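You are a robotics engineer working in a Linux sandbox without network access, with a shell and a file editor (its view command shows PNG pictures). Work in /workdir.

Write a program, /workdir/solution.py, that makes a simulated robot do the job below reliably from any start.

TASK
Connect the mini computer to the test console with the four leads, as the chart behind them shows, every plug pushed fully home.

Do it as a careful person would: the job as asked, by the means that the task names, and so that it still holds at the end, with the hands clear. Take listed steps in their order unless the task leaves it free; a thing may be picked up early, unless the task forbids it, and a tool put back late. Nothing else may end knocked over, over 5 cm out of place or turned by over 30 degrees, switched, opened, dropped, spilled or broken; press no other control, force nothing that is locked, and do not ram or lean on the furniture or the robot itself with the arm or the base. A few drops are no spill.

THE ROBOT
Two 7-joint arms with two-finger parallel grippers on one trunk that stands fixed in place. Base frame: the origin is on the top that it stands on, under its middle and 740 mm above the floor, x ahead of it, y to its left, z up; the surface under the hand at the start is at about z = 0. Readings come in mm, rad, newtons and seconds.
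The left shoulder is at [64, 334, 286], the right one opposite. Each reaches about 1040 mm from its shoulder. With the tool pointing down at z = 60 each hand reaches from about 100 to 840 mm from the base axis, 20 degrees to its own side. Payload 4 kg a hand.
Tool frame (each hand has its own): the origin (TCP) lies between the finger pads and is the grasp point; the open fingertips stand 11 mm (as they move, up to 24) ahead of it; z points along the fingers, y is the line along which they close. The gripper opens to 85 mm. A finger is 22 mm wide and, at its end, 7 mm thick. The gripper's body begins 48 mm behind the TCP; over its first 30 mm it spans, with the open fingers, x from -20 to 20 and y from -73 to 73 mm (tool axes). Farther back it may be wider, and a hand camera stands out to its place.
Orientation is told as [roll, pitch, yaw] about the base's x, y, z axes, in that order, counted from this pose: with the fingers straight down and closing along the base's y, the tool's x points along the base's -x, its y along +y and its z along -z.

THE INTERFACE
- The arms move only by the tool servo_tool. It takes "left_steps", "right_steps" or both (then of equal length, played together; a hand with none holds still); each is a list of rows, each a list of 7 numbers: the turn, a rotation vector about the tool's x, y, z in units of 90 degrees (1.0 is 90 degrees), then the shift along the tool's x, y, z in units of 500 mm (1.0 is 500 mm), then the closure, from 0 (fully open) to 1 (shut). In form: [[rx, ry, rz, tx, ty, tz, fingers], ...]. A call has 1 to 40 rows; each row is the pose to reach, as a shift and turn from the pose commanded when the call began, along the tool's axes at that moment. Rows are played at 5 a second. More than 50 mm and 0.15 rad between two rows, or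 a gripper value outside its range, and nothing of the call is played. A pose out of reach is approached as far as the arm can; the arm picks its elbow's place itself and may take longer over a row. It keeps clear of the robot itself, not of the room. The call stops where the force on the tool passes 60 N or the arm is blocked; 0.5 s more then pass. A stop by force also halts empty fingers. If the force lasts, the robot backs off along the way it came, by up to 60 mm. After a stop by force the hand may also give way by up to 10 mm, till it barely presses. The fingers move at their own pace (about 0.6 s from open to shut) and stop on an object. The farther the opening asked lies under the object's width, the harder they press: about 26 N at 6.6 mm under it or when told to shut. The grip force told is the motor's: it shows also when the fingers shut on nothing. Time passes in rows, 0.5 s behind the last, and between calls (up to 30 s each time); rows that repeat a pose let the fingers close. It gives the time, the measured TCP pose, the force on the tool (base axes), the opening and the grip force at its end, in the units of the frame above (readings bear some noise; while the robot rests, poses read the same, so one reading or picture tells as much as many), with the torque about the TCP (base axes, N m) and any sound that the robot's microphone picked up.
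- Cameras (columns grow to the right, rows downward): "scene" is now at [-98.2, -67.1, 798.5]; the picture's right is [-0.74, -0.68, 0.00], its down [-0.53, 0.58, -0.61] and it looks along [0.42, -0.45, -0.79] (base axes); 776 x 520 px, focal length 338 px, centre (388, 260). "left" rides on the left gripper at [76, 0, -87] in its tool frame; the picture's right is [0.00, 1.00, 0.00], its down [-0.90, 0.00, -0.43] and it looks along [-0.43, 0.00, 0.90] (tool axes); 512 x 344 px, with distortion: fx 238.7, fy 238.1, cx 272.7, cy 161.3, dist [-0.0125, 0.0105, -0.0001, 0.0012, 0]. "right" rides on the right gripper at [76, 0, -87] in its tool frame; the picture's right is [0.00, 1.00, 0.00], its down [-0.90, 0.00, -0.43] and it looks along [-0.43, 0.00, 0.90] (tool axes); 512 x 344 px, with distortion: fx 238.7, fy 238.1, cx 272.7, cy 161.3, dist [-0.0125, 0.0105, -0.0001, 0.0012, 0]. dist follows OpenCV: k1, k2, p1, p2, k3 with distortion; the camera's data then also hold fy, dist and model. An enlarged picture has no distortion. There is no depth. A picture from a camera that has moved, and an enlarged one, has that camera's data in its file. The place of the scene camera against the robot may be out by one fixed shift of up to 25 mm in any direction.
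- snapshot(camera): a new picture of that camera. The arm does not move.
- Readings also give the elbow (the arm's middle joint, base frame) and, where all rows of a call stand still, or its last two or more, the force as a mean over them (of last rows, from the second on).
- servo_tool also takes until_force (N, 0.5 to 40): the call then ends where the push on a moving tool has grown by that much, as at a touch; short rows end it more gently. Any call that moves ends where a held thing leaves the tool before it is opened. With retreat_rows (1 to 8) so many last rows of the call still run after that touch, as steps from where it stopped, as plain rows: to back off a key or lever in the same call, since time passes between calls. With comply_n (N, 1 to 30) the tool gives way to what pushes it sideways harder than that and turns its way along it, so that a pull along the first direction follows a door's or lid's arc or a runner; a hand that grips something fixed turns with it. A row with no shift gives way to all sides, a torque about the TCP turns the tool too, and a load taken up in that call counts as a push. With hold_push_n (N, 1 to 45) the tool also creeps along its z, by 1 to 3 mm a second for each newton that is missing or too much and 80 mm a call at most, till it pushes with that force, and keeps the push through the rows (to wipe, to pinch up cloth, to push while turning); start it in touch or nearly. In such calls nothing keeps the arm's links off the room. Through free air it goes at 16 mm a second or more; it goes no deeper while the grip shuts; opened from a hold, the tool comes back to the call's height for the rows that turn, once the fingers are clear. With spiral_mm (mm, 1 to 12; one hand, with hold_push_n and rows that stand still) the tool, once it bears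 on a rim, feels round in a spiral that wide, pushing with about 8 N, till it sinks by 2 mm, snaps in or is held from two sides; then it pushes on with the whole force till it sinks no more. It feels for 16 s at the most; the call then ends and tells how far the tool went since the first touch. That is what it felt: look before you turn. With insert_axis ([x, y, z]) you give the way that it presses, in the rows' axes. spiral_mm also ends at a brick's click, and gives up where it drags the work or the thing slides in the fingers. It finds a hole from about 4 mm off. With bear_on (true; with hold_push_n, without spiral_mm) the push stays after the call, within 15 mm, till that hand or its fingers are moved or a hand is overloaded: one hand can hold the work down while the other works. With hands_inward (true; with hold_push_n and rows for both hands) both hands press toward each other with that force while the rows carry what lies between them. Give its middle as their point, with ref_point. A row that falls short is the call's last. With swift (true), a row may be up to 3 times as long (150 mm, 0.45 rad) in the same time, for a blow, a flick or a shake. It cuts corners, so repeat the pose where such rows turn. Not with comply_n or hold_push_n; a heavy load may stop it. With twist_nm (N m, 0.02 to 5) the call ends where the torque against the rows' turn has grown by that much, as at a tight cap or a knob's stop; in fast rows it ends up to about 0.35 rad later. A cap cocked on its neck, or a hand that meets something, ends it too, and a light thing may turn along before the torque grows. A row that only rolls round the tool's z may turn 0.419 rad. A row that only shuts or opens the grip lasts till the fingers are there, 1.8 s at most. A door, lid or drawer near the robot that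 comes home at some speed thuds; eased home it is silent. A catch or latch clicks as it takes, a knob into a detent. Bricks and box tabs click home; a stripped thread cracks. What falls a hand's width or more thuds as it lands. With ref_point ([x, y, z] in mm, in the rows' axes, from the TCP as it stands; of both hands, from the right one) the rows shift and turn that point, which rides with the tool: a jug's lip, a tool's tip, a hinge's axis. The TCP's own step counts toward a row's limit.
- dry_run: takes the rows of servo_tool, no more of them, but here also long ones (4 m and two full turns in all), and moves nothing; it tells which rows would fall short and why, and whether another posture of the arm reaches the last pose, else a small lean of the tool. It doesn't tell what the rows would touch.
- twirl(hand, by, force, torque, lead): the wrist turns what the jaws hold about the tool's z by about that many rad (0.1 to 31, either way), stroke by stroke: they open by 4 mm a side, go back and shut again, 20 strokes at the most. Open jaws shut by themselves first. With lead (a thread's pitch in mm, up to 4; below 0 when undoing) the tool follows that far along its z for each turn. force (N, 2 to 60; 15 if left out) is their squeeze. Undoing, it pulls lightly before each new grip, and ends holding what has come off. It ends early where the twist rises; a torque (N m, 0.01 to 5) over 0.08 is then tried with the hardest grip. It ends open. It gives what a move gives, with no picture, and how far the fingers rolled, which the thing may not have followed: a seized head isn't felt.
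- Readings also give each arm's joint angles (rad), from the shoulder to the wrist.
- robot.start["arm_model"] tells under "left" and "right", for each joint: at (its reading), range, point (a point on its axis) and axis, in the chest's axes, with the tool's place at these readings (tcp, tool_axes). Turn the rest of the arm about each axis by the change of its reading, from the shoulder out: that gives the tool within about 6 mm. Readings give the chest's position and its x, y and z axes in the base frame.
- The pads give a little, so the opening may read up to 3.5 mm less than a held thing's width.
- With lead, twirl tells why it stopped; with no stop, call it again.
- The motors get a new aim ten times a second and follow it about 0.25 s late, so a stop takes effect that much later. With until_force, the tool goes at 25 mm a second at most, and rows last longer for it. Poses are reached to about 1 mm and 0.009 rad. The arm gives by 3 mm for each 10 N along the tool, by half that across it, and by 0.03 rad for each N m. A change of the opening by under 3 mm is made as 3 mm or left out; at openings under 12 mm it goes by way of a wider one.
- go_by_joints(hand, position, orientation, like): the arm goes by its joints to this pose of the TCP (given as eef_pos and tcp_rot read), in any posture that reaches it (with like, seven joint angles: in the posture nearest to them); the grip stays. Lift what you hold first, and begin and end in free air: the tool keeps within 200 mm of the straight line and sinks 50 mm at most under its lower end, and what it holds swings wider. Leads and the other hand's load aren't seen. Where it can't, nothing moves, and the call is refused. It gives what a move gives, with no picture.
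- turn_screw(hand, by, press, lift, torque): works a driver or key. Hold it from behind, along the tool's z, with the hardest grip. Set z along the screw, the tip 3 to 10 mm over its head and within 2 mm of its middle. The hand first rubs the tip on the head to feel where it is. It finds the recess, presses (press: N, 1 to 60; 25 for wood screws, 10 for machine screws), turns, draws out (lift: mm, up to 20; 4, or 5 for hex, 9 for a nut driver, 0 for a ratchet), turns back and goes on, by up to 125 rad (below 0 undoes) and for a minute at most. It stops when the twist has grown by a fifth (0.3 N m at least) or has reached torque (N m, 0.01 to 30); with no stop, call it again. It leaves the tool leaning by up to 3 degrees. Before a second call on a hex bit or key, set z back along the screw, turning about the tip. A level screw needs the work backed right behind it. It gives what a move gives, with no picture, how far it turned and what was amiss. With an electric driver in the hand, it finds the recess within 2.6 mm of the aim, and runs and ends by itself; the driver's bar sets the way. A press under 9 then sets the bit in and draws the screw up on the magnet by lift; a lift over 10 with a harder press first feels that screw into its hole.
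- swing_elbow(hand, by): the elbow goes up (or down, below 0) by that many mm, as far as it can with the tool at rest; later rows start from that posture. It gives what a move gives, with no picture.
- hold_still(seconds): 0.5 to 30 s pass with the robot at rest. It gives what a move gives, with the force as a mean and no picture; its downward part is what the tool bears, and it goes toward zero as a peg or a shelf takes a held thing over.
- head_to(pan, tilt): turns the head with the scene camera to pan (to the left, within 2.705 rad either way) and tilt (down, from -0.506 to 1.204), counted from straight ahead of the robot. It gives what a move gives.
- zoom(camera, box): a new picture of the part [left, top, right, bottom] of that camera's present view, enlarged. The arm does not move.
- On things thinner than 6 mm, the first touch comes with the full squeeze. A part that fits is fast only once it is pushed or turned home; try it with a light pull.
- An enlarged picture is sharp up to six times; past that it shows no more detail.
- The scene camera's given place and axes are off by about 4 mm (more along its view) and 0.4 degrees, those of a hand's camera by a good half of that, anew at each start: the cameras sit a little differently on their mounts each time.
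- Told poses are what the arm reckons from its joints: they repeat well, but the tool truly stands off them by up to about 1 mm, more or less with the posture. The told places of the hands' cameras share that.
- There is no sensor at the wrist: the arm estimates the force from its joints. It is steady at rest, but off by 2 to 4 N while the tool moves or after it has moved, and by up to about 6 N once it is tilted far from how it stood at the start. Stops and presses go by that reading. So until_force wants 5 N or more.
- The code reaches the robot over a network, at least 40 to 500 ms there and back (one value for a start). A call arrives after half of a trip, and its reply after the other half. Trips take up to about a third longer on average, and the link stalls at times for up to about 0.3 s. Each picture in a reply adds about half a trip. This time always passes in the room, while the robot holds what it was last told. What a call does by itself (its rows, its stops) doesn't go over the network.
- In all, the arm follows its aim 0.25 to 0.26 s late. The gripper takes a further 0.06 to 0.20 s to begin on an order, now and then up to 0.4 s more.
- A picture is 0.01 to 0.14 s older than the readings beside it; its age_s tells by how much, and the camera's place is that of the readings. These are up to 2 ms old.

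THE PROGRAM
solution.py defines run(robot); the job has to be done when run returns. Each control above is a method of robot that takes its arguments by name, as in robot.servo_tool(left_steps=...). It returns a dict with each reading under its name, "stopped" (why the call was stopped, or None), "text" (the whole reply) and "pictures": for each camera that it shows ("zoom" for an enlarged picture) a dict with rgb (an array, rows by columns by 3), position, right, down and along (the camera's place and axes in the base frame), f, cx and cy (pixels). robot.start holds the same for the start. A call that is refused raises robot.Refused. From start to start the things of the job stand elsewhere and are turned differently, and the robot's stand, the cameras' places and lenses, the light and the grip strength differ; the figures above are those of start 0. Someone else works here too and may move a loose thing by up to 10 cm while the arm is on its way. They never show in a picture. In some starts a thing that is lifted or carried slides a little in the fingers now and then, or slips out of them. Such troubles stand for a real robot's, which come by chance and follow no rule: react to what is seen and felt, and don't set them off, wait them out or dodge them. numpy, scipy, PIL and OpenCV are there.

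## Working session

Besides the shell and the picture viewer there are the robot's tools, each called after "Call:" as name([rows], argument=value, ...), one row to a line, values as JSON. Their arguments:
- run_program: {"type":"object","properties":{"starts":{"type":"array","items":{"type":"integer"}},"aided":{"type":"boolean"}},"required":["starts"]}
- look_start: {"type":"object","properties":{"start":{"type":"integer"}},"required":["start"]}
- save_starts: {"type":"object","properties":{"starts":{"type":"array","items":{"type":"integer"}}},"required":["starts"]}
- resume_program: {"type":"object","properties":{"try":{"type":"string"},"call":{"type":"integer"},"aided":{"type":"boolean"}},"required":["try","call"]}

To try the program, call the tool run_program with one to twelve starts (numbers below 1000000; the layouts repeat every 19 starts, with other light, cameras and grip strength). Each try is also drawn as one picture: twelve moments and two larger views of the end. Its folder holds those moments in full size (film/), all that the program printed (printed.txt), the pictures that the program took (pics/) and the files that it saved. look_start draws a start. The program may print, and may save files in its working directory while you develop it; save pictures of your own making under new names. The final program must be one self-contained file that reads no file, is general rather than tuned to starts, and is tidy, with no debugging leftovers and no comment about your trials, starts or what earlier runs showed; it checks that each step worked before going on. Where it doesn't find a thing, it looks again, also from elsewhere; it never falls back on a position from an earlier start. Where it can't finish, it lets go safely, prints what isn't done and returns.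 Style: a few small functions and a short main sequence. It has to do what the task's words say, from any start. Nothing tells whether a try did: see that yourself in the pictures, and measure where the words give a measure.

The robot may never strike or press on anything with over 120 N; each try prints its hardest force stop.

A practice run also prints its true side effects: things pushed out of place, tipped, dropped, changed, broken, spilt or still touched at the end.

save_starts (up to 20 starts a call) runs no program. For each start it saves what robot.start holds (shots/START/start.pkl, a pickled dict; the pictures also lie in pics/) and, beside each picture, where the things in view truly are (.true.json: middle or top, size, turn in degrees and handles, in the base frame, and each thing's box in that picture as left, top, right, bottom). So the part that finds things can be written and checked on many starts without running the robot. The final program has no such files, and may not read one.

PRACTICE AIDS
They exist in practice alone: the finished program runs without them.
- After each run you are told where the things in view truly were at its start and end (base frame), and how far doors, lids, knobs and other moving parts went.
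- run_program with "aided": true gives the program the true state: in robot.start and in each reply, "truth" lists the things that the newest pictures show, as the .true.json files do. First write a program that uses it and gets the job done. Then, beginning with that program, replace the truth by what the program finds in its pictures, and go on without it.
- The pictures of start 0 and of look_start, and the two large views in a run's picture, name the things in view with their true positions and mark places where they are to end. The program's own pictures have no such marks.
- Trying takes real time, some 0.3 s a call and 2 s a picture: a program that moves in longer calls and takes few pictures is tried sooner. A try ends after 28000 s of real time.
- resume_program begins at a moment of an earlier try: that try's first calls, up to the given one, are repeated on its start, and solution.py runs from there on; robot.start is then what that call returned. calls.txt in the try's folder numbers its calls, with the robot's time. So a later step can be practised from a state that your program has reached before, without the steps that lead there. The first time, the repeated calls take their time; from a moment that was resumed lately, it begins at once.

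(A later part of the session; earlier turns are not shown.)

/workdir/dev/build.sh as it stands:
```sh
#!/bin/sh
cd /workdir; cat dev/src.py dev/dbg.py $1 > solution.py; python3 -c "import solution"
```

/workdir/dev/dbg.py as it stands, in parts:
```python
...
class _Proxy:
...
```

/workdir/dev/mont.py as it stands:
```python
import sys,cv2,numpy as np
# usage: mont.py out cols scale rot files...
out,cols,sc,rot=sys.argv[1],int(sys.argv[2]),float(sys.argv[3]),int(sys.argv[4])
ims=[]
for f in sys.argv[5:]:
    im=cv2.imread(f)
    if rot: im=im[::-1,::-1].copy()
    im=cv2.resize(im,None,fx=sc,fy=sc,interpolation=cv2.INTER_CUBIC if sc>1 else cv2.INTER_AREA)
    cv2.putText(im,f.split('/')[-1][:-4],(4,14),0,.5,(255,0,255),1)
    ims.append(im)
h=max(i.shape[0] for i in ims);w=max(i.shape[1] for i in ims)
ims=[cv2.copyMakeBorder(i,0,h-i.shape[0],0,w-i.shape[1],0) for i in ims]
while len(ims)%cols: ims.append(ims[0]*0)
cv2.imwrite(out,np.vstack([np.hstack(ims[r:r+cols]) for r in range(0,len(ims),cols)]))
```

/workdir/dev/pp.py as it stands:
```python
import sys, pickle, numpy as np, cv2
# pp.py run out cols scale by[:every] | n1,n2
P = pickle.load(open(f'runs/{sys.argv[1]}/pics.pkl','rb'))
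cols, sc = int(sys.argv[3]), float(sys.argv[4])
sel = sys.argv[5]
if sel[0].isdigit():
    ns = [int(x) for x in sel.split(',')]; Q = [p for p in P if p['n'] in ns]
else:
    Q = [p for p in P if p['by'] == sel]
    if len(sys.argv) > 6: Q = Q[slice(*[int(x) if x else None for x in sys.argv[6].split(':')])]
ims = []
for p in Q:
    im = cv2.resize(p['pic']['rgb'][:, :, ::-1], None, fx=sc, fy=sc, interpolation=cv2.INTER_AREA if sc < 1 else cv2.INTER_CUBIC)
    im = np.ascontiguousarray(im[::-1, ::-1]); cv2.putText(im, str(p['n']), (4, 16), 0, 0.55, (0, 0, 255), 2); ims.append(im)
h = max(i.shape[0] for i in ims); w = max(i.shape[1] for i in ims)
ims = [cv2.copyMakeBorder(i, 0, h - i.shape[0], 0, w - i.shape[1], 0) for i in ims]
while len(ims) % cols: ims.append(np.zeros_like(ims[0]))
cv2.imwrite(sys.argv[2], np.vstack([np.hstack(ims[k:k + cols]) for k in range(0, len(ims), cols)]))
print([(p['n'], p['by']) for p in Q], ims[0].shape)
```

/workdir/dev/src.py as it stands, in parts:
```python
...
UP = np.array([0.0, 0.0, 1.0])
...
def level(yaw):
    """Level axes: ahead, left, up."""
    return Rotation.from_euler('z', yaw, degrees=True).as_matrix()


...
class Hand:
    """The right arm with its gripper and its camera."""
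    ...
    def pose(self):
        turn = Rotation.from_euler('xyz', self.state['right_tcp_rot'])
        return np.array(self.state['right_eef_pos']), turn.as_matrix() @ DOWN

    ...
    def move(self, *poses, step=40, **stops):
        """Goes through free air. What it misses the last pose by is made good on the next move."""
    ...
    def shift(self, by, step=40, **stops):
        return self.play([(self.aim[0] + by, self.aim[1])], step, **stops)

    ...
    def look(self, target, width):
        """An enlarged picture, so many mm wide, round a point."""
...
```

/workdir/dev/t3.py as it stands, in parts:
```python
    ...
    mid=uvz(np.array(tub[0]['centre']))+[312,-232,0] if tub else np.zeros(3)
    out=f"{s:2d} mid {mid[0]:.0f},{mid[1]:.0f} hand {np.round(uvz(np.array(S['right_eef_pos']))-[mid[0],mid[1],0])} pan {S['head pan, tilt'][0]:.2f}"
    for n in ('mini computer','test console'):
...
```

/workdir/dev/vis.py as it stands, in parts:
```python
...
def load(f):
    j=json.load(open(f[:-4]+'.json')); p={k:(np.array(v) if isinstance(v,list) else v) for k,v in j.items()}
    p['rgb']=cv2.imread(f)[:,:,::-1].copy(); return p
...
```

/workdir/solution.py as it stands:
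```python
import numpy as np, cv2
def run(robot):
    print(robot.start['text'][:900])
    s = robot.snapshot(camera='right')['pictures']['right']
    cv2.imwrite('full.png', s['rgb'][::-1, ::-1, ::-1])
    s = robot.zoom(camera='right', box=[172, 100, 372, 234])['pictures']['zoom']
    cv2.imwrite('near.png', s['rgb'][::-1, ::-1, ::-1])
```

```bash
cd /workdir && awk '/^\[(37[3-9]|38[0-9]|39[0-9]|40[0-9]|41[0-5]) /' runs/010_start38/log.txt | grep -v fit_ | cut -c1-130 | sed 's/  */ /g'; echo; awk '/^\[(58[5-9]|59[0-9]|60[01]) /' runs/010_start38/log.txt | grep -v fit_ | cut -c1-150| sed 's/  */ /g'
```

```text
[373 574s] . 5 [ 673.8 -124. 40.5] [ 12.1 0.1 -35.8] F [2.2 0.1 2.2] op 26.0 0.1 
[374 575s] . 6 [ 673.9 -125.1 25.7] [ 12.1 0. -35.9] F [1.2 1.2 8.6] op 26.0 0.4 
[375 576s] . 2 [ 673.9 -124.7 27.5] [ 12.1 0.1 -35.8] F [2.1 1.9 1.4] op 26.0 0.1 
[376 578s] . 4 [ 673.9 -124.7 27.5] [ 12.1 0.1 -35.8] F [2.1 1.8 1.6] op 14.0 31.8 
[377 580s] . 6 [ 673.5 -121.1 82.9] [ 12.1 0.1 -35.8] F [ 1.9 -1.1 -0.3] op 14.0 31.6 
[377 580s] > plug_in console
[378 583s] . 12 [652. -23.3 85.3] [11.7 0.1 45. ] F [ 1.2 -0.2 1.3] op 14.0 32.0 
[380 585s] . 5 [651.7 -19.4 59.1] [12.1 0. 45. ] F [0.7 1.8 1.5] op 14.0 32.3 
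[380 585s] > push_home Grip(blue,12,3,body) [651.8 15.1 37.5 45.2]
[381 586s] . 2 [651.4 -16.5 59.5] [12.1 0. 45. ] F [1.5 1.2 1. ] op 14.0 31.6 
[382 587s] . 2 [652. -14.7 59.1] [12.1 0. 45.5] F [ 0.6 0.5 -0.1] op 14.0 32.0 
[383 588s] . 2 [651.7 -11.1 59.3] [12.1 0. 45.5] F [ 1.2 -0.5 1.7] op 14.0 31.8 
[384 589s] . 2 [652.1 -9.6 59.5] [11.9 0.1 45.1] F [1.4 0. 1.9] op 14.0 32.2 
[385 591s] . 6 [652.5 -4.7 58.6] [11.5 0.1 44.9] F [ 1.9 -9. 3.7] op 14.0 31.2 
[386 592s] . 3 [652.6 -4.6 58.6] [11.3 0.2 44.9] F [ 0.8 -12.7 4.6] op 14.0 31.4 
[387 594s] . 3 [652.6 -4.5 58.7] [11. 0.2 44.7] F [ 0.5 -18.2 5.4] op 14.0 31.7 
[388 595s] . 3 [652.6 -4.3 58.8] [10.8 0.2 44.6] F [ 0.1 -23.5 6.3] op 14.0 31.5 
[389 596s] . 3 [652.9 -3.5 58.7] [10.6 0.4 44.6] F [ -1.1 -26.9 6.3] op 14.0 31.9 
[390 597s] . 3 [652.7 -3. 58.2] [10.2 0.4 44.5] F [ -1.3 -31.1 5.1] op 14.0 31.3 
[391 600s] . 10 [652.3 -17.3 59.1] [11.9 0.1 45.1] F [3. 0.7 1.2] op 14.0 32.0 
[391 600s] > push_home Grip(blue,12,3,body) [651.8 15.1 38.7 45.2]
[392 601s] . 2 [652.3 -17.3 60.1] [11.9 0.1 45.1] F [1.6 0.2 0.8] op 14.0 32.4 
[393 602s] . 2 [652.1 -14.1 61.1] [11.9 0.1 45.1] F [1.4 1.1 0.5] op 14.0 31.8 
[394 603s] . 2 [651.9 -11.4 60.4] [11.9 0.1 45.1] F [0.6 1.2 1.9] op 14.0 31.5 
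[395 604s] . 2 [652.6 -9.5 60.3] [11.9 0.1 45.1] F [-0.4 0.8 0.7] op 14.0 32.1 
[396 606s] . 6 [651.2 -3.6 59.9] [11.8 -0.4 45.2] F [ 1.3 -8.1 3.7] op 14.0 32.5 
[397 607s] . 3 [651.3 -3.5 59.9] [11.5 -0.2 45.2] F [ -0.4 -12. 2.7] op 14.0 32.0 
[398 608s] . 3 [651.2 -3.4 59.9] [11.3 -0.2 45.1] F [ -0.4 -15.9 3.2] op 14.0 32.0 
[399 610s] . 3 [651.4 -3.3 59.9] [11. -0.2 44.9] F [ -0.9 -21.6 4.1] op 14.0 32.1 
[400 611s] . 3 [651.4 -3.1 60. ] [10.7 -0.2 44.9] F [ -1.2 -26.8 4.9] op 14.0 31.8 
[401 612s] . 3 [651.2 -3. 59.8] [10.5 0. 44.8] F [ -3.1 -31.3 5.8] op 14.0 32.0 
[402 615s] . 10 [651. -17. 60.3] [12.2 -0.4 45.5] F [3.5 1.4 1.7] op 14.0 31.5 
[402 615s] > push_home Grip(blue,12,3,body) [651.8 15.1 36.3 45.2]
[403 616s] . 2 [651. -17. 58.] [12.1 -0.4 45.4] F [3.4 0.7 1.8] op 14.0 31.6 
[404 617s] . 2 [651.7 -13.9 58. ] [12.1 -0.4 45.5] F [2.6 0.8 0.9] op 14.0 32.2 
[405 618s] . 2 [652.4 -12. 58.2] [12.3 0.1 45. ] F [1.6 0.3 0.8] op 14.0 31.7 
[406 619s] . 2 [651.7 -9.8 57.9] [12. 0.1 45.2] F [ 0.9 -0.2 1.5] op 14.0 31.6 
[407 621s] . 6 [652. -3.3 58. ] [11.6 0.2 45. ] F [ 0.2 -7.8 2.3] op 14.0 31.9 
[408 622s] . 3 [652.1 -3.1 57.8] [11.5 0.1 44.9] F [ 0.4 -11. 2.8] op 14.0 32.1 
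[409 623s] . 3 [652.3 -3. 57.8] [11.3 0.3 45. ] F [ -1.5 -16.5 4.1] op 14.0 31.8 
[410 624s] . 3 [652.4 -3. 57.8] [11. 0.3 44.9] F [ -1.6 -22.1 5.2] op 14.0 31.6 
[411 626s] . 3 [652.4 -2.6 57.7] [10.7 0.3 44.7] F [ -2.1 -27.2 5.9] op 14.0 31.2 
[412 627s] . 3 [652.4 -2.3 57. ] [10.4 0.3 44.6] F [ -1.6 -30. 4.2] op 14.0 31.7 
[413 630s] . 10 [651.7 -16.8 58.2] [12. 0.1 45.2] F [ 4. -1.1 -0.3] op 14.0 31.9 
[413 630s] > push_home Grip(blue,12,3,body) [653. 15.1 37.5 45.2]
[414 631s] . 2 [653.1 -16.8 59.3] [12. 0.1 45.2] F [ 2.6 -0.6 0.8] op 14.0 31.8 
[415 632s] . 2 [652.9 -14.2 59.1] [12. 0.1 45.2] F [ 2.5 -0.7 0.6] op 14.0 31.5 

[585 873s] . 7 [652.8 -22.6 86.5] [11.9 0.1 44.8] F [ 3.5 1.1 -0.1] op 14.0 31.8 
[587 876s] . 5 [652.4 -19. 59.7] [12.1 0. 45.2] F [2.2 0.2 2. ] op 14.0 31.7 
[587 876s] > push_home Grip(blue,12,0,body) [652. 15.9 37.6 45.2]
[588 876s] . 2 [652.1 -15.8 59.1] [12.1 0. 45.2] F [ 2.8 -0.4 0.3] op 14.0 31.2 
[589 878s] . 2 [652.6 -13.9 59. ] [12.1 0. 45.2] F [ 1.8 0.4 -0.6] op 14.0 31.4 
[590 879s] . 2 [652.1 -10.5 59.1] [12.1 0. 45.2] F [1.8 0.1 0. ] op 14.0 32.1 
[591 880s] . 2 [651.7 -8.6 59.8] [12.1 0. 45.2] F [3.1 0. 0.3] op 14.0 31.0 
[592 882s] . 6 [651.7 -2.2 57.9] [11.6 0.2 45.1] F [ 2.5 -4.2 -1.1] op 14.0 31.9 
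[593 883s] . 3 [651.3 1.1 58. ] [11.5 -0.1 45.1] F [ 1.7 -4.5 0.9] op 14.0 32.3 
[594 884s] . 3 [651.5 2.1 58. ] [11.3 -0.1 45. ] F [ 1.8 -8.7 2.2] op 14.0 32.3 
[595 885s] . 3 [651.5 2.6 58.2] [11.1 0. 44.9] F [ 0.6 -11.5 3.4] op 14.0 31.7 
[596 886s] . 3 [651.4 3.3 58.2] [11. 0. 44.9] F [ 0.8 -15.3 4.1] op 14.0 31.6 
[597 888s] . 3 [651.7 7.5 58.2] [11.2 0. 44.9] F [ -0.3 -13. 0.6] op 14.0 32.0 {'heard': 'snap'}
[598 889s] . 2 [651.7 7.6 58.2] [11. 0. 44.8] F [ -0.4 -16.8 1.7] op 14.0 31.5 
[599 890s] . 4 [651.7 7.4 58. ] [11.6 -0.2 45.1] F [ 2.3 -2.1 -6.4] op 14.0 32.0 
[600 892s] . 4 [651.8 7.4 57.9] [11.6 -0.2 45.2] F [ 2.3 -0.3 -1. ] op 22.0 0.0 
[601 894s] . 5 [652.5 5.7 89.7] [11.7 -0.2 45.2] F [ 2.8 -0.1 -0.1] op 22.0 0.0 
```

```bash
cd /workdir && cat > dev/ins.py <<'E'
import re,sys,numpy as np
np.set_printoptions(precision=1, suppress=True, linewidth=200)
def nums(s): return np.array([float(x) for x in s.split()])
for r in sys.argv[1:]:
    L=open(f'runs/{r}/log.txt').read().split('\n'); first=None
    for i,l in enumerate(L):
        if '> plug_in' in l: box=l.split()[-1]; first=None; n=0
        if '> push_home' in l:
            n+=1
            rows=[]
            for x in L[i+1:]:
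                if '   . ' not in x: break
                b=re.findall(r'\[([-\d. ]+)\]',x[x.index('   . '):]); rows.append((nums(b[0]),nums(b[1]),nums(b[2]),'snap' in x))
            if first is None: first=rows
            k=[j for j,x in enumerate(rows) if x[3]]
            if k:
                k=k[0]; free=np.mean([x[0] for x in first[1:4]],0); end=rows[k+3]
                d=end[0]-free
                print(r[4:],box[:4],re.search(r'Grip\S+',l).group(0).ljust(24),'n',n,'du,dz',d[[0,2]],'seat z',nums(re.findall(r'\[([-\d. ]+)\]',l)[-1])[2],'F',end[2],'F0',first[3][2],'Fsnap',rows[k-1][2][1])
E
python3 dev/ins.py 009_start41 010_start{38,40,42,45,50,55}; awk '/^\[(47[3-9]|48[0-9]|49[0-9]) /' runs/010_start38/log.txt | grep -v fit_ | cut -c1-130 | sed 's/  */ /g'
```

```text
start41 cons Grip(white,12,0,body)    n 1 du,dz [ 0.1 -0.5] seat z 36.9 F [ 0.4 -0.9 -0.1] F0 [-0.4 -0.6 -0.4] Fsnap -14.8
start41 comp Grip(white,12,0,body)    n 1 du,dz [-0.1  0.4] seat z 36.6 F [ 0.3 -1.8  0. ] F0 [ 0.  -2.   0.6] Fsnap -14.1
start41 cons Grip(black,12,0,body)    n 1 du,dz [-0.4  0.5] seat z 37.2 F [-0.5 -0.6  0.9] F0 [-0.5 -6.7 -1.7] Fsnap -13.0
start41 comp Grip(black,-2,0,body)    n 1 du,dz [-0.1 -0.6] seat z 36.8 F [-0.6 -2.6 -0.4] F0 [-0.3 -0.8 -0.8] Fsnap -13.4
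start41 cons Grip(blue,12,0,body)     n 1 du,dz [ 0.4 -0.1] seat z 37.1 F [ 0.9 -1.8  0. ] F0 [ 0.1 -5.   1. ] Fsnap -14.8
start41 comp Grip(blue,14,-3,body)    n 1 du,dz [ 0.1 -0.8] seat z 36.5 F [-0.3 -1.6 -0.4] F0 [ 0.8 -1.4  0.3] Fsnap -21.7
start41 cons Grip(red,12,0,body)      n 1 du,dz [ 0.1 -0.1] seat z 36.9 F [ 0.7 -1.6  0. ] F0 [0.4 0.1 0.1] Fsnap -14.8
start41 comp Grip(red,4,0,body)       n 1 du,dz [ 0.2 -0.5] seat z 36.4 F [-1.  -1.  -0.4] F0 [-0.4 -0.3  0. ] Fsnap -13.1
start38 cons Grip(white,12,0,body)    n 1 du,dz [-0.6  0.6] seat z 37.6 F [ 0.8 -0.4  3.4] F0 [ 2.  -0.  -0.1] Fsnap -13.2
start38 comp Grip(white,10,0,body)    n 1 du,dz [-1.2 -0.5] seat z 37.4 F [ 1.7 -1.1  0.8] F0 [ 2.2 -1.3  1.6] Fsnap -20.1
start38 cons Grip(black,12,0,body)    n 1 du,dz [-0.9 -2. ] seat z 37.9 F [1.  0.1 1.5] F0 [ 1.4 -0.6  1.5] Fsnap -15.4
start38 cons Grip(blue,12,0,body)     n 1 du,dz [-0.3 -1.4] seat z 37.6 F [ 2.3 -0.3 -1. ] F0 [3.1 0.  0.3] Fsnap -15.3
start38 comp Grip(blue,22,-3,body)    n 1 du,dz [-2.3 -0.9] seat z 37.2 F [ 0.6 -2.2  1. ] F0 [1.8 0.7 1.7] Fsnap -16.7
start38 cons Grip(red,12,0,body)      n 1 du,dz [-0.4 -0.8] seat z 37.6 F [ 0.7  0.7 -0.3] F0 [ 0.5 -0.4  0.3] Fsnap -12.3
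start38 comp Grip(black,-8,0,body)    n 1 du,dz [-1.  -0.8] seat z 37.6 F [ 0.8  2.  -0.3] F0 [3.7 0.9 0.5] Fsnap -16.1
start40 cons Grip(black,12,0,body)    n 1 du,dz [-0.1 -0.3] seat z 37.2 F [0.4 1.1 0.2] F0 [1.  0.8 0.6] Fsnap -14.3
start40 cons Grip(white,12,0,body)    n 1 du,dz [ 0.3 -0.2] seat z 37.5 F [0.8 1.1 0. ] F0 [ 0.9 -0.1 -0.5] Fsnap -13.6
start40 comp Grip(white,12,0,body)    n 1 du,dz [0.2 0.3] seat z 37.0 F [ 0.7 -0.1  0.2] F0 [0.8 0.1 0.3] Fsnap -14.9
start40 comp Grip(black,6,0,body)     n 1 du,dz [-0.3 -1.3] seat z 37.0 F [ 0.2 -0.5  1.3] F0 [ 0.   0.6 -0.2] Fsnap -13.6
start40 cons Grip(blue,12,3,body)     n 1 du,dz [ 0.2 -1.8] seat z 37.3 F [ 1.1 -0.1 -0.1] F0 [-0.  -0.1  0.4] Fsnap -17.6
start40 comp Grip(blue,12,-3,body)    n 1 du,dz [ 0.6 -1.2] seat z 37.5 F [ 0.8 -0.2  0. ] F0 [0.6 0.6 0.3] Fsnap -16.6
start40 cons Grip(red,12,0,body)      n 1 du,dz [0.5 0.5] seat z 37.2 F [1.4 0.1 0.4] F0 [ 0.8  0.8 -0.4] Fsnap -15.0
start40 comp Grip(red,12,0,body)      n 1 du,dz [ 0.6 -0.1] seat z 36.8 F [0.1 0.4 0.2] F0 [ 0.8 -0.1 -0.1] Fsnap -11.7
start42 cons Grip(white,12,0,body)    n 1 du,dz [-0.9 -0.1] seat z 37.6 F [ 0.1 -2.1 -0.7] F0 [-0.9 -2.3 -0.1] Fsnap -17.1
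start42 comp Grip(white,12,0,body)    n 1 du,dz [-0.1  0.3] seat z 37.3 F [ 0.  -0.4  0.6] F0 [-1.  -0.8  0.1] Fsnap -17.3
start42 cons Grip(black,12,0,body)    n 1 du,dz [-0.3 -0.2] seat z 37.5 F [-2.6 -0.9 -0.3] F0 [-0.3 -1.3  0.5] Fsnap -12.9
start42 cons Grip(blue,12,0,body)     n 1 du,dz [0.1 0.2] seat z 37.5 F [-1.1 -1.3  0.1] F0 [-1.1 -1.6  0.8] Fsnap -19.4
start42 comp Grip(blue,16,-3,body)    n 1 du,dz [0.5 0.4] seat z 37.4 F [-1.   0.3 -1.3] F0 [-1.  -0.7 -0.8] Fsnap -14.8
start42 cons Grip(red,12,0,body)      n 1 du,dz [0.2 0.2] seat z 37.1 F [-2.   0.3 -2.3] F0 [-2.9 -1.5  0.3] Fsnap -15.6
start45 cons Grip(white,12,0,body)    n 1 du,dz [ 1.5 -1.1] seat z 36.3 F [1.6 0.1 1.2] F0 [1.3 0.4 0.8] Fsnap -15.1
start45 comp Grip(white,14,0,body)    n 1 du,dz [-0.1  0.1] seat z 36.5 F [ 1.6 -0.6  0.4] F0 [0.2 0.1 0.4] Fsnap -14.6
start45 cons Grip(black,12,0,body)    n 1 du,dz [ 1.  -0.3] seat z 36.0 F [ 1.1 -0.3  0.9] F0 [1.9 0.6 0.6] Fsnap -14.1
start45 cons Grip(blue,12,0,body)     n 1 du,dz [ 1.4 -0.3] seat z 36.1 F [ 2.  -0.1 -0.4] F0 [ 0.6 -0.7 -0.7] Fsnap -16.5
start45 comp Grip(blue,18,0,body)     n 1 du,dz [-0.  -1.6] seat z 37.0 F [ 0.4 -1.1  0.3] F0 [ 0.1 -1.6 -1.3] Fsnap -16.3
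start45 cons Grip(red,12,0,body)      n 1 du,dz [1.4 0.3] seat z 36.1 F [ 0.1 -0.6  0.3] F0 [ 1.3 -1.4  0.2] Fsnap -14.6
start50 cons Grip(white,12,0,body)    n 1 du,dz [ 0.  -0.9] seat z 37.5 F [ 0.2 -2.8  0. ] F0 [ 1.9 -1.6 -1.5] Fsnap -17.0
start50 comp Grip(white,12,0,body)    n 1 du,dz [-0.3  0.1] seat z 37.1 F [-0.1 -0.1 -0.5] F0 [-1.1 -1.  -0.3] Fsnap -12.0
start50 cons Grip(black,12,0,body)    n 1 du,dz [-0.9 -1.5] seat z 37.0 F [-0.6 -0.6 -1.1] F0 [-0.4  0.2 -0.6] Fsnap -15.8
start50 cons Grip(blue,12,3,body)     n 1 du,dz [-0.  -1.7] seat z 37.2 F [-0.7 -1.3 -0.7] F0 [-0.3 -0.4 -0.6] Fsnap -16.6
start50 comp Grip(blue,14,-3,body)    n 1 du,dz [-0.4 -1.6] seat z 37.5 F [-0.4  0.1 -0.6] F0 [ 0.4 -0.2 -0.5] Fsnap -13.3
start50 cons Grip(red,12,0,body)      n 1 du,dz [0.9 0. ] seat z 37.3 F [-0.9  0.2 -2. ] F0 [ 0.5  0.4 -0.4] Fsnap -17.3
start50 comp Grip(red,-6,0,body)      n 1 du,dz [-0.7 -1.5] seat z 37.2 F [-0.3 -2.1 -1.2] F0 [ 1.3 -0.1 -0.8] Fsnap -16.6
start55 cons Grip(white,12,0,body)    n 1 du,dz [-0.5 -1.5] seat z 38.1 F [-0.6 -0.4 -1.3] F0 [-0.4 -1.1 -1.3] Fsnap -15.8
start55 comp Grip(white,12,0,body)    n 1 du,dz [-0.6 -1.7] seat z 38.3 F [ 0.8 -2.3 -0.9] F0 [-0.6 -0.4 -1.2] Fsnap -15.9
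start55 cons Grip(black,12,0,body)    n 1 du,dz [-1.2 -1.4] seat z 37.9 F [-1.  -2.8 -0.3] F0 [-0.6 -1.6 -1.9] Fsnap -14.4
start55 comp Grip(black,6,0,body)     n 1 du,dz [-1.4 -2.1] seat z 38.0 F [ 0.1 -2.8 -1.8] F0 [-0.6 -2.  -0.2] Fsnap -15.4
start55 cons Grip(blue,12,3,body)     n 3 du,dz [-0.2 -1.1] seat z 36.7 F [-1.  -1.3 -1.8] F0 [ 0.6 -0.1 -0.4] Fsnap -15.8
start55 comp Grip(blue,12,-3,body)    n 1 du,dz [-0.1 -2.4] seat z 38.5 F [-0.9 -1.2 -0.2] F0 [-0.9 -2.3 -0.2] Fsnap -16.6
start55 cons Grip(red,12,0,body)      n 1 du,dz [-0.7 -1.8] seat z 37.9 F [-0.5 -1.6 -0.5] F0 [-1.1 -0.6 -1.6] Fsnap -16.8
start55 comp Grip(red,12,0,body)      n 1 du,dz [-1.1 -1.9] seat z 38.0 F [-0.8 -1.1 -0.9] F0 [-0.9 -1.1 -0.7] Fsnap -14.8
[473 715s] . 5 [ 651.7 -155.8 40.5] [11.9 0.1 25.6] F [ 2.7 -2.4 1. ] op 25.6 0.0 
[474 717s] . 6 [ 651. -155.6 25.5] [11.9 0.1 25.6] F [-1.4 1. 6.6] op 25.6 0.1 
[475 718s] . 2 [ 651. -154.6 27.4] [11.9 0.1 25.6] F [2.2 0.9 0.3] op 25.6 0.2 
[476 720s] . 4 [ 651. -154.6 27.4] [11.9 0.1 26.1] F [2.3 1.6 0.7] op 14.0 31.3 
[477 722s] . 6 [ 651. -155.3 83.2] [12. -0.2 26. ] F [1.1 0. 0.6] op 14.0 32.2 
[477 722s] > plug_in console
[478 724s] . 8 [652. -22.6 87.1] [12.1 -0.2 44.9] F [ 1.5 -0.2 0.7] op 14.0 31.6 
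[480 726s] . 5 [651.9 -19.6 58.8] [12. -0.1 45.4] F [ 1.6 -1.1 1.3] op 14.0 31.6 
[480 726s] > push_home Grip(blue,12,0,body) [651.9 15.9 37.5 45.2]
[481 727s] . 2 [651.6 -16.2 59.2] [12.1 -0.1 45.5] F [0.6 0.2 0.2] op 14.0 31.8 
[482 728s] . 2 [652.1 -13.2 59. ] [12.1 -0.1 45.5] F [0.4 0.4 1.1] op 14.0 31.6 
[483 729s] . 2 [652.5 -9.6 59.9] [12.2 0.3 45. ] F [1. 1.1 0.1] op 14.0 31.9 
[484 730s] . 2 [651.7 -8.9 59.7] [12. -0.2 45.3] F [2.1 0.2 1.9] op 14.0 32.0 
[485 732s] . 6 [651.7 -2. 58.8] [11.7 0.1 45.3] F [ 0.3 -7.2 1.1] op 14.0 32.1 
[486 733s] . 3 [651.5 -0.7 58.6] [11.5 0.1 45.2] F [-0.1 -9.2 3.2] op 14.0 32.0 
[487 735s] . 3 [651.5 1.8 58.7] [11.7 0.3 45. ] F [-1.4 -8.9 2.9] op 14.0 31.5 
[488 736s] . 3 [651.5 1.9 58.9] [11.3 0.3 44.9] F [ -2.6 -14.6 4.8] op 14.0 32.4 
[489 737s] . 3 [651.5 2.1 59. ] [11. 0.3 44.7] F [ -2.9 -19.7 5.6] op 14.0 31.7 
[490 738s] . 3 [651.5 2.2 59. ] [10.8 0.3 44.7] F [ -3. -22.6 6.2] op 14.0 31.8 
[491 740s] . 3 [651.5 2.4 59. ] [10.5 0.5 44.6] F [ -4.7 -27.3 7.4] op 14.0 32.1 
[492 742s] . 10 [652.1 -16.5 59.5] [11.9 0. 45.1] F [ 2.5 0.6 -0.5] op 14.0 32.0 
[492 742s] > push_home Grip(blue,12,0,body) [651.9 15.9 38.7 45.2]
[493 743s] . 2 [652.2 -16.1 60.4] [11.9 0. 45.1] F [ 3.2 0.8 -0.1] op 14.0 31.9 
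[494 744s] . 2 [652.1 -13.2 60.4] [11.9 0. 45.1] F [ 2.9 0.9 -1.1] op 14.0 31.7 
[495 745s] . 2 [651.9 -10.3 60.3] [11.9 0. 45.1] F [ 1.8 0.5 -2. ] op 14.0 32.1 
[496 746s] . 2 [652.4 -9.3 60. ] [11.9 0. 45.1] F [ 2.1 0.6 -1.3] op 14.0 31.7 
[497 748s] . 6 [651.8 -2.1 59. ] [11.4 0.2 45.5] F [ 2.1 -4.6 -1. ] op 14.0 31.3 
[498 749s] . 3 [652. -0.8 59. ] [11.2 0.3 45.4] F [ 1.9 -7.1 -1.6] op 14.0 31.8 
[499 751s] . 3 [651.8 -0.3 59. ] [11. 0.2 45.2] F [ 2. -10.6 -1.4] op 14.0 32.1 
```

```bash
cd /workdir && cat > dev/x1.py <<'E'


def run(robot):
    robot = _Proxy(robot)
    hand = Hand(robot); hand.opening = 0
    ahead = level(45.2)[:, 0]
    hand.shift(9 * ahead, 4)
    for k in range(1):
        axis = hand.aim[1].T @ ahead
        r = robot.servo_tool(right_steps=[[0] * 6 + [1]] * 5, hold_push_n=26, spiral_mm=4, insert_axis=axis.tolist())
        print(r['text'][r['text'].index('head pan'):])
    r = robot.servo_tool(right_steps=[[0] * 6 + [1]] * 3)
    print('\n'.join(l[:150] for l in _LOG))
E
dev/build.sh dev/x1.py
```

```text
(no output)
```

Call:
resume_program(try="010_start38", call=380)

```text
start 38: the program crashed; ended at 585 s after 0 calls; force stops 0; side effects: network lead b is still touched; picture: runs/012_start38/film.png
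truly, at the start (base frame, mm): black power lead middle [312.0, -459.0, 3.0]; black plug middle [195.0, -327.0, 6.0], turned 40.0 degrees; black plug middle [424.0, -596.0, 6.0], turned -140.0 degrees; red video lead middle [237.0, -544.0, 3.0]; red plug middle [355.0, -676.0, 6.0], turned -137.0 degrees; white usb lead middle [379.0, -409.0, 3.0]; white plug middle [251.0, -289.0, 5.0], turned 46.0 degrees; white plug middle [503.0, -536.0, 5.0], turned -134.0 degrees; blue network lead middle [264.0, -499.0, 3.0]; blue plug middle [387.0, -628.0, 6.0], turned -135.0 degrees; teal staff t-shirt middle [350.0, 19.0, 56.0], its own corners (two of the hem, then the upper outer ends) [[269.0, -25.0, 6.0], [316.0, -4.0, 5.0], [323.0, -91.0, 19.0], [337.0, -64.0, 5.0]], the middle of its top edge [374.0, 48.0, 100.0], 10% lying open; test console middle [527.0, -393.0, 56.0], turned -45.0 degrees; white washing tub middle [350.0, 21.0, 40.0], turned -45.0 degrees; mini computer middle [364.0, -260.0, 30.0], turned -44.0 degrees
truly, at the end (base frame, mm): black power lead middle [383.0, -541.0, 13.0]; black plug middle [426.0, -396.0, 36.0], turned -44.0 degrees; white usb lead middle [367.0, -461.0, 21.0]; white plug middle [352.0, -328.0, 36.0], turned -39.0 degrees; white plug middle [500.0, -470.0, 36.0], turned -45.0 degrees; blue network lead middle [301.0, -475.0, 12.0]; blue plug middle [457.0, -464.0, 39.0], turned -45.0 degrees; test console middle [528.0, -393.0, 56.0], turned -45.0 degrees; mini computer middle [373.0, -249.0, 30.0], turned -40.0 degrees; teal staff t-shirt middle [350.0, 19.0, 56.0], its own corners (two of the hem, then the upper outer ends) [[269.0, -25.0, 6.0], [316.0, -4.0, 5.0], [323.0, -91.0, 19.0], [337.0, -64.0, 5.0]], the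 middle of its top edge [374.0, 48.0, 100.0], 10% lying open; white washing tub middle [350.0, 21.0, 40.0], turned -45.0 degrees; boxed mouse middle [827.0, -636.0, 19.0], turned -41.0 degrees
Traceback (most recent call last):
  File "solution.py", line 862, in run
    hand = Hand(robot); hand.opening = 0
  File "solution.py", line 400, in __init__
    self.robot, self.state, self.lens = robot, robot.start, robot.start['pictures']['right']
                                                            ~~~~~~~~~~~~~~~~~~~~~~~^^^^^^^^^
KeyError: 'right'
```

```bash
cd /workdir && cat >> dev/dbg.py <<'E'
def _resumed(robot):
    robot = _Proxy(robot)
    robot.start = dict(robot.start, pictures=robot.snapshot(camera='right')['pictures'])
    hand = Hand(robot)
    hand.opening = 0 if robot.start['right_gripper_force'] > 10 else robot.start['right_opening']
    return robot, hand
E
sed -i 's/    robot = _Proxy(robot)\n    hand = Hand(robot); hand.opening = 0//' dev/x1.py
cat > dev/x1.py <<'E'


def run(robot):
    robot, hand = _resumed(robot)
    ahead = level(45.2)[:, 0]
    hand.shift(9 * ahead, 4)
    for k in range(1):
        axis = hand.aim[1].T @ ahead
        r = robot.servo_tool(right_steps=[[0] * 6 + [1]] * 5, hold_push_n=26, spiral_mm=4, insert_axis=axis.tolist())
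        print(r['text'][r['text'].index('head pan'):])
    r = robot.servo_tool(right_steps=[[0] * 6 + [1]] * 3)
    print('\n'.join(l[:150] for l in _LOG))
E
dev/build.sh dev/x1.py
```

```text
(no output)
```

Call:
resume_program(try="010_start38", call=380)

```text
start 38: the program ran to its end; ended at 593 s after 4 calls; force stops 0; side effects: network lead b is still touched; picture: runs/013_start38/film.png
truly, at the start (base frame, mm): black power lead middle [312.0, -459.0, 3.0]; black plug middle [195.0, -327.0, 6.0], turned 40.0 degrees; black plug middle [424.0, -596.0, 6.0], turned -140.0 degrees; red video lead middle [237.0, -544.0, 3.0]; red plug middle [355.0, -676.0, 6.0], turned -137.0 degrees; white usb lead middle [379.0, -409.0, 3.0]; white plug middle [251.0, -289.0, 5.0], turned 46.0 degrees; white plug middle [503.0, -536.0, 5.0], turned -134.0 degrees; blue network lead middle [264.0, -499.0, 3.0]; blue plug middle [387.0, -628.0, 6.0], turned -135.0 degrees; teal staff t-shirt middle [350.0, 19.0, 56.0], its own corners (two of the hem, then the upper outer ends) [[269.0, -25.0, 6.0], [316.0, -4.0, 5.0], [323.0, -91.0, 19.0], [337.0, -64.0, 5.0]], the middle of its top edge [374.0, 48.0, 100.0], 10% lying open; test console middle [527.0, -393.0, 56.0], turned -45.0 degrees; white washing tub middle [350.0, 21.0, 40.0], turned -45.0 degrees; mini computer middle [364.0, -260.0, 30.0], turned -44.0 degrees
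truly, at the end (base frame, mm): black power lead middle [384.0, -540.0, 12.0]; black plug middle [426.0, -396.0, 36.0], turned -44.0 degrees; white usb lead middle [367.0, -461.0, 19.0]; white plug middle [352.0, -328.0, 36.0], turned -39.0 degrees; white plug middle [500.0, -470.0, 36.0], turned -45.0 degrees; blue network lead middle [316.0, -465.0, 15.0]; blue plug middle [476.0, -444.0, 36.0], turned -45.0 degrees; test console middle [528.0, -393.0, 56.0], turned -45.0 degrees; mini computer middle [373.0, -249.0, 30.0], turned -40.0 degrees; teal staff t-shirt middle [350.0, 19.0, 56.0], its own corners (two of the hem, then the upper outer ends) [[269.0, -25.0, 6.0], [316.0, -4.0, 5.0], [323.0, -91.0, 19.0], [337.0, -64.0, 5.0]], the middle of its top edge [374.0, 48.0, 100.0], 10% lying open; white washing tub middle [350.0, 21.0, 40.0], turned -45.0 degrees; boxed mouse middle [827.0, -636.0, 19.0], turned -41.0 degrees; boxed charger middle [891.0, -559.0, 17.0], turned -50.0 degrees
head pan, tilt: [-1.028, 0.97]
heard: snap
stopped in row 5 (right hand): it sank and bears again, or is held from two sides; the commanded pose is now the measured one
[2 587s]    . 4 [651.2 -10.5  59.3] [12.1  0.  45. ] F [1.6 1.1 0.1] op 14.0 31.8 
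[3 592s]    . 5 [650.8   9.8  57.5] [ 7.6 -1.1 44.5] F [ 2.6 -1.5  3. ] op 14.0 31.4 {'stopped': 'stopped in row 5 (right hand): it sank and bears aga
[4 593s]    . 3 [650.8   9.8  57.5] [ 7.6 -1.1 44.5] F [ 2.8 -1.7  2.9] op 14.0 32.2
```

```bash
cd /workdir && cat > dev/x1.py <<'E'


def run(robot):
    robot, hand = _resumed(robot)
    ahead = level(45.2)[:, 0]
    p0, R0 = hand.aim
    for du, dz in ((0, 7), (3.0, 1), (0, 0)):
        hand.move((p0 + du * _U + dz * UP, R0), step=5)
        hand.shift(9 * ahead, 4)
        axis = hand.aim[1].T @ ahead
        hand.state = r = robot.servo_tool(right_steps=[[0] * 6 + [1]] * 5, hold_push_n=26, spiral_mm=4, insert_axis=axis.tolist())
        hand.aim = hand.pose()
        print(r['text'][r['text'].index('head pan'):].split('\n', 1)[1])
        hand.shift(-25 * ahead, 3, until_force=30)
    print('\n'.join(l[:110] for l in _LOG))
E
dev/build.sh dev/x1.py
```

```text
(no output)
```

Call:
resume_program(try="010_start38", call=480)

```text
start 38: the program ran to its end; ended at 765 s after 13 calls; force stops 0; side effects: network lead b is still touched; picture: runs/014_start38/film.png
truly, at the start (base frame, mm): black power lead middle [312.0, -459.0, 3.0]; black plug middle [195.0, -327.0, 6.0], turned 40.0 degrees; black plug middle [424.0, -596.0, 6.0], turned -140.0 degrees; red video lead middle [237.0, -544.0, 3.0]; red plug middle [355.0, -676.0, 6.0], turned -137.0 degrees; white usb lead middle [379.0, -409.0, 3.0]; white plug middle [251.0, -289.0, 5.0], turned 46.0 degrees; white plug middle [503.0, -536.0, 5.0], turned -134.0 degrees; blue network lead middle [264.0, -499.0, 3.0]; blue plug middle [387.0, -628.0, 6.0], turned -135.0 degrees; teal staff t-shirt middle [350.0, 19.0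, 56.0], its own corners (two of the hem, then the upper outer ends) [[269.0, -25.0, 6.0], [316.0, -4.0, 5.0], [323.0, -91.0, 19.0], [337.0, -64.0, 5.0]], the middle of its top edge [374.0, 48.0, 100.0], 10% lying open; test console middle [527.0, -393.0, 56.0], turned -45.0 degrees; white washing tub middle [350.0, 21.0, 40.0], turned -45.0 degrees; mini computer middle [364.0, -260.0, 30.0], turned -44.0 degrees
truly, at the end (base frame, mm): black power lead middle [377.0, -542.0, 12.0]; black plug middle [425.0, -396.0, 36.0], turned -44.0 degrees; white usb lead middle [367.0, -462.0, 20.0]; white plug middle [352.0, -329.0, 36.0], turned -39.0 degrees; white plug middle [499.0, -470.0, 36.0], turned -45.0 degrees; blue network lead middle [301.0, -488.0, 16.0]; blue plug middle [454.0, -467.0, 38.0], turned -45.0 degrees; test console middle [527.0, -393.0, 56.0], turned -45.0 degrees; mini computer middle [373.0, -249.0, 30.0], turned -40.0 degrees; teal staff t-shirt middle [350.0, 19.0, 56.0], its own corners (two of the hem, then the upper outer ends) [[269.0, -25.0, 6.0], [316.0, -4.0, 5.0], [323.0, -91.0, 19.0], [337.0, -64.0, 5.0]], the middle of its top edge [374.0, 48.0, 100.0], 10% lying open; white washing tub middle [350.0, 21.0, 40.0], turned -45.0 degrees; boxed mouse middle [827.0, -636.0, 19.0], turned -41.0 degrees
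stopped in row 5 (right hand): it sank and bears again, or is held from two sides; the commanded pose is now the measured one
stopped in row 5 (right hand): it sank and bears again, or is held from two sides; the commanded pose is now the measured one
stopped in row 5 (right hand): it sank and bears again, or is held from two sides; the commanded pose is now the measured one
[2 728s]    . 3 [651.8 -19.2  66.1] [12.1 -0.1 45.5] F [ 2.1  0.1 -1.1] op 14.0 31.8 
[3 729s]    . 4 [651.6 -10.5  65.9] [12.1 -0.1 45.5] F [0.9 0.8 0.7] op 14.0 31.7 
[4 741s]    . 5 [651.2   3.9  60.6] [ 5.3  0.5 44.1] F [ 1.3 -1.5  2.1] op 14.0 32.0 {'stopped': 'stopped in r
[5 744s]    . 10 [650.9 -20.7  61.3] [ 5.1  0.4 44.2] F [ 0.8  2.1 -0.3] op 14.0 32.1 
[6 744s]    . 2 [655.3 -19.2  60.3] [11.8 -0.4 45.5] F [ 3.4  1.1 -0.5] op 14.0 31.9 
[7 746s]    . 4 [654.6 -10.2  60.3] [11.7 -0.3 45.5] F [ 3.   0.1 -0.3] op 14.0 31.5 
[8 754s]    . 5 [650.6   2.8  59.1] [ 6.1  0.7 44.5] F [ 3.9 -2.3  1.1] op 14.0 31.9 {'stopped': 'stopped in r
[9 756s]    . 10 [650.5 -22.4  59.4] [ 5.9  0.7 44.5] F [ 2.3  0.2 -1.2] op 14.0 31.9 
[10 758s]    . 2 [652.4 -19.   59.6] [11.9 -0.2 45.5] F [ 0.4 -0.1  2.1] op 14.0 31.5 
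[11 759s]    . 4 [651.7 -10.5  59.1] [11.8 -0.2 45.5] F [-1.  -0.3  2.8] op 14.0 31.9 
[12 762s]    . 5 [651.1   3.1  57.8] [ 8.6  0.7 45.1] F [ 2.1 -0.6 -2.7] op 14.0 32.0 {'stopped': 'stopped in 
[13 765s]    . 10 [651.4 -22.5  58.1] [ 8.2  0.7 45. ] F [ 2.9 -0.5  1.4] op 14.0 32.0
```

```bash
cd /workdir && python3 dev/pp.py 010_start38 /tmp/a.png 3 1.0 368,369,372,469,472,579; python3 - <<'E'
import pickle, cv2, numpy as np
P=pickle.load(open('/workdir/runs/010_start38/pics.pkl','rb'))
ims=[]
for p in P:
    if p['n'] in (379,479,586):
        pic=p['pic']; pl,ax=p['tool']; r=(pl+ax@[0,0,18]-pic['eye'])@pic['matrix'].T; x,y=(r[:2]/r[2]).astype(int)
        ims.append(cv2.resize(pic['rgb'][y-75:y+65,x-55:x+55,::-1][::-1,::-1],None,fx=4,fy=4,interpolation=cv2.INTER_CUBIC))
cv2.imwrite('/tmp/b.png',np.hstack(ims))
E
```

```text
[(368, 'survey'), (369, 'survey'), (372, 'take'), (469, 'survey'), (472, 'take'), (579, 'take')] (346, 512, 3)
```

View /tmp/a.png

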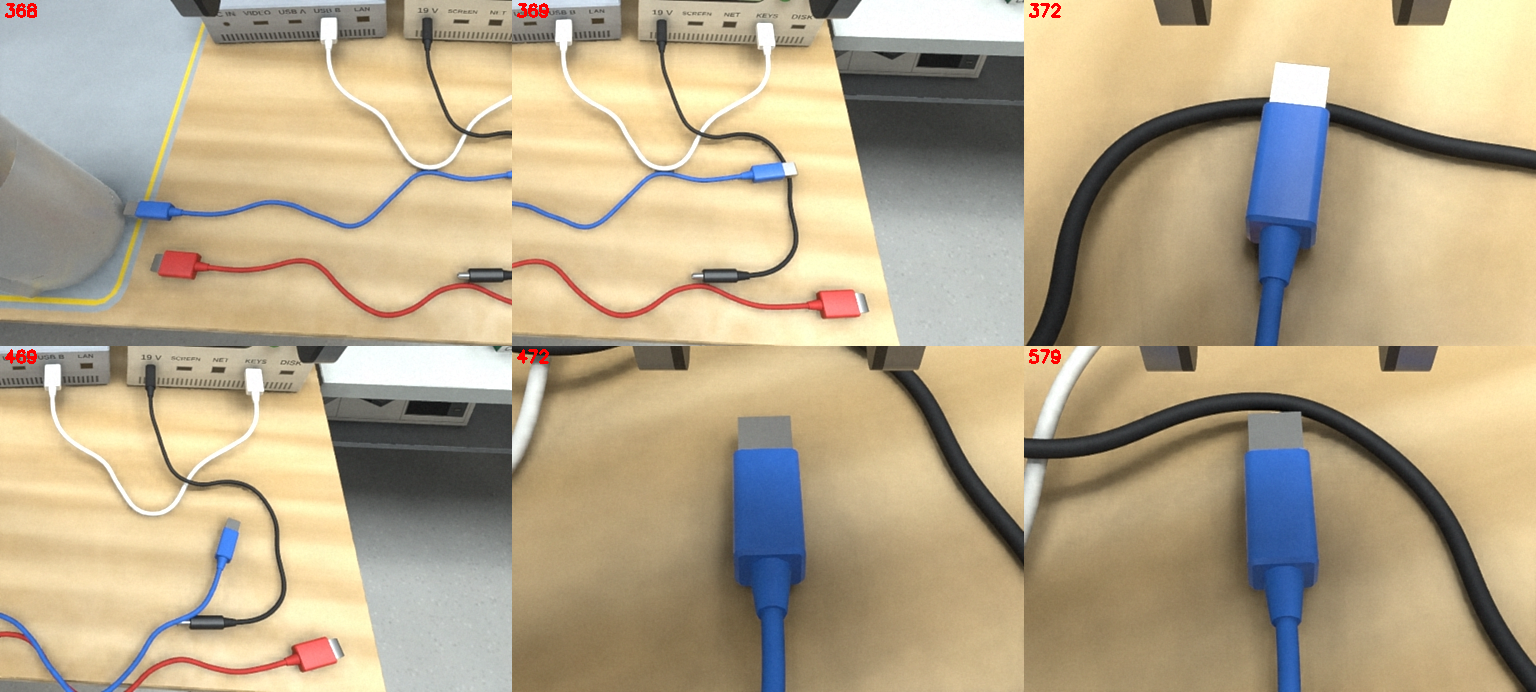

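View /tmp/b.png

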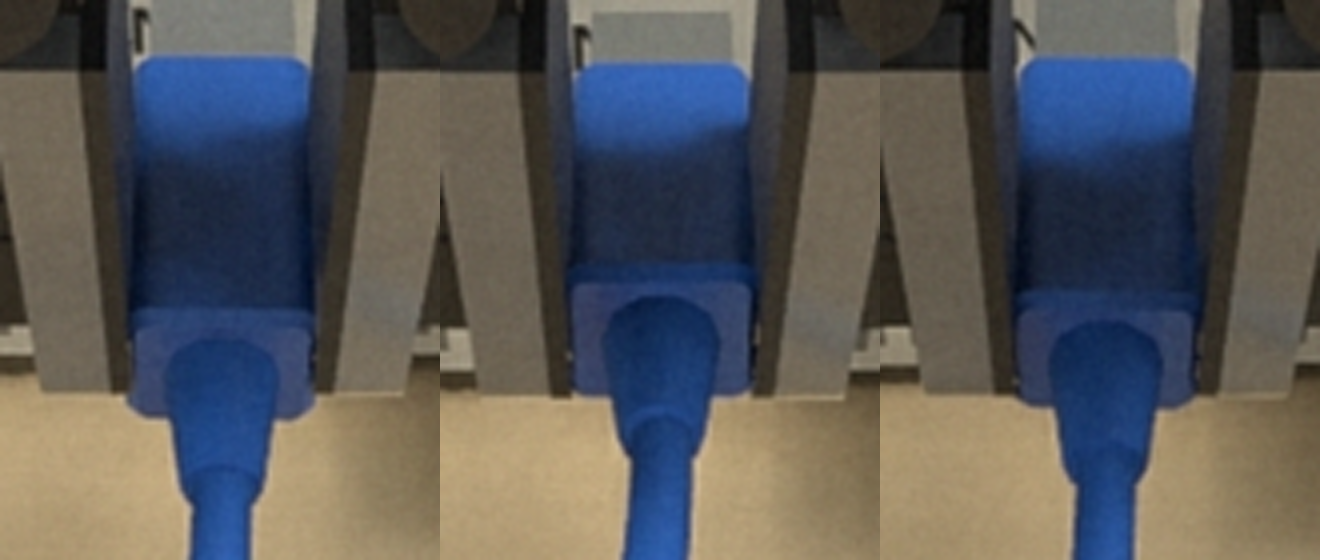

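```bash
cd /workdir && cat > dev/x1.py <<'E'


def run(robot):
    robot, hand = _resumed(robot)
    ahead = level(45.2)[:, 0]
    p0, R0 = hand.aim
    nose = p0 + 36 * ahead - 22 * UP
    shots = []
    def pic(name):
        place, axes = hand.pose()
        cv2.imwrite(name + '.png', hand.look(place + axes @ (0, 0, 18), 40).rgb[::-1, ::-1, ::-1])
    pic('before')
    hand.shift(9 * ahead, 4)
    axis = hand.aim[1].T @ ahead
    hand.state = r = robot.servo_tool(right_steps=[[0] * 6 + [1]] * 5, hold_push_n=40, spiral_mm=4, insert_axis=axis.tolist(), ref_point=(R0.T @ (nose - p0)).tolist())
    hand.aim = hand.pose()
    print(r['text'][r['text'].index('head pan'):].split('\n', 1)[1])
    pic('after')
    print('\n'.join(l[:110] for l in _LOG))
E
dev/build.sh dev/x1.py
```

```text
(no output)
```

Call:
resume_program(try="010_start38", call=480)

```text
start 38: the program ran to its end; ended at 741 s after 5 calls; force stops 0; side effects: console is still touched; network lead b is still touched; picture: runs/015_start38/film.png
truly, at the start (base frame, mm): black power lead middle [312.0, -459.0, 3.0]; black plug middle [195.0, -327.0, 6.0], turned 40.0 degrees; black plug middle [424.0, -596.0, 6.0], turned -140.0 degrees; red video lead middle [237.0, -544.0, 3.0]; red plug middle [355.0, -676.0, 6.0], turned -137.0 degrees; white usb lead middle [379.0, -409.0, 3.0]; white plug middle [251.0, -289.0, 5.0], turned 46.0 degrees; white plug middle [503.0, -536.0, 5.0], turned -134.0 degrees; blue network lead middle [264.0, -499.0, 3.0]; blue plug middle [387.0, -628.0, 6.0], turned -135.0 degrees; teal staff t-shirt middle [350.0, 19.0, 56.0], its own corners (two of the hem, then the upper outer ends) [[269.0, -25.0, 6.0], [316.0, -4.0, 5.0],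 [323.0, -91.0, 19.0], [337.0, -64.0, 5.0]], the middle of its top edge [374.0, 48.0, 100.0], 10% lying open; test console middle [527.0, -393.0, 56.0], turned -45.0 degrees; white washing tub middle [350.0, 21.0, 40.0], turned -45.0 degrees; mini computer middle [364.0, -260.0, 30.0], turned -44.0 degrees
truly, at the end (base frame, mm): black power lead middle [383.0, -540.0, 12.0]; black plug middle [426.0, -396.0, 36.0], turned -44.0 degrees; white usb lead middle [368.0, -461.0, 19.0]; white plug middle [352.0, -329.0, 36.0], turned -39.0 degrees; white plug middle [500.0, -470.0, 36.0], turned -45.0 degrees; blue network lead middle [313.0, -469.0, 15.0]; blue plug middle [473.0, -447.0, 37.0], turned -46.0 degrees; test console middle [528.0, -392.0, 56.0], turned -45.0 degrees; mini computer middle [373.0, -249.0, 30.0], turned -40.0 degrees; teal staff t-shirt middle [350.0, 19.0, 56.0], its own corners (two of the hem, then the upper outer ends) [[269.0, -25.0, 6.0], [316.0, -4.0, 5.0], [323.0, -91.0, 19.0], [337.0, -64.0, 5.0]], the middle of its top edge [374.0, 48.0, 100.0], 10% lying open; white washing tub middle [350.0, 21.0, 40.0], turned -45.0 degrees; boxed mouse middle [827.0, -636.0, 19.0], turned -41.0 degrees; boxed charger middle [891.0, -559.0, 17.0], turned -50.0 degrees
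[ WARN:0@3.703] global loadsave.cpp:1063 imwrite_ Unsupported depth image for selected encoder is fallbacked to CV_8U.
stopped in row 5 (right hand): it sank and bears again, or is held from two sides; the commanded pose is now the measured one
[3 728s]    . 4 [651.7  -9.7  59.1] [12.  -0.1 45.5] F [2.2 0.4 1.2] op 14.0 31.8 
[4 740s]    . 5 [651.2  14.4  59. ] [12.7  0.7 44.8] F [ 2.5 -2.8  0.6] op 14.0 31.4 {'stopped': 'stopped in r
```

```bash
cd /workdir && ls runs | tail -4 && python3 dev/mont.py /tmp/a.png 2 1.3 0 runs/015_start38/before.png runs/015_start38/after.png
```

```text
012_start38
013_start38
014_start38
015_start38
```

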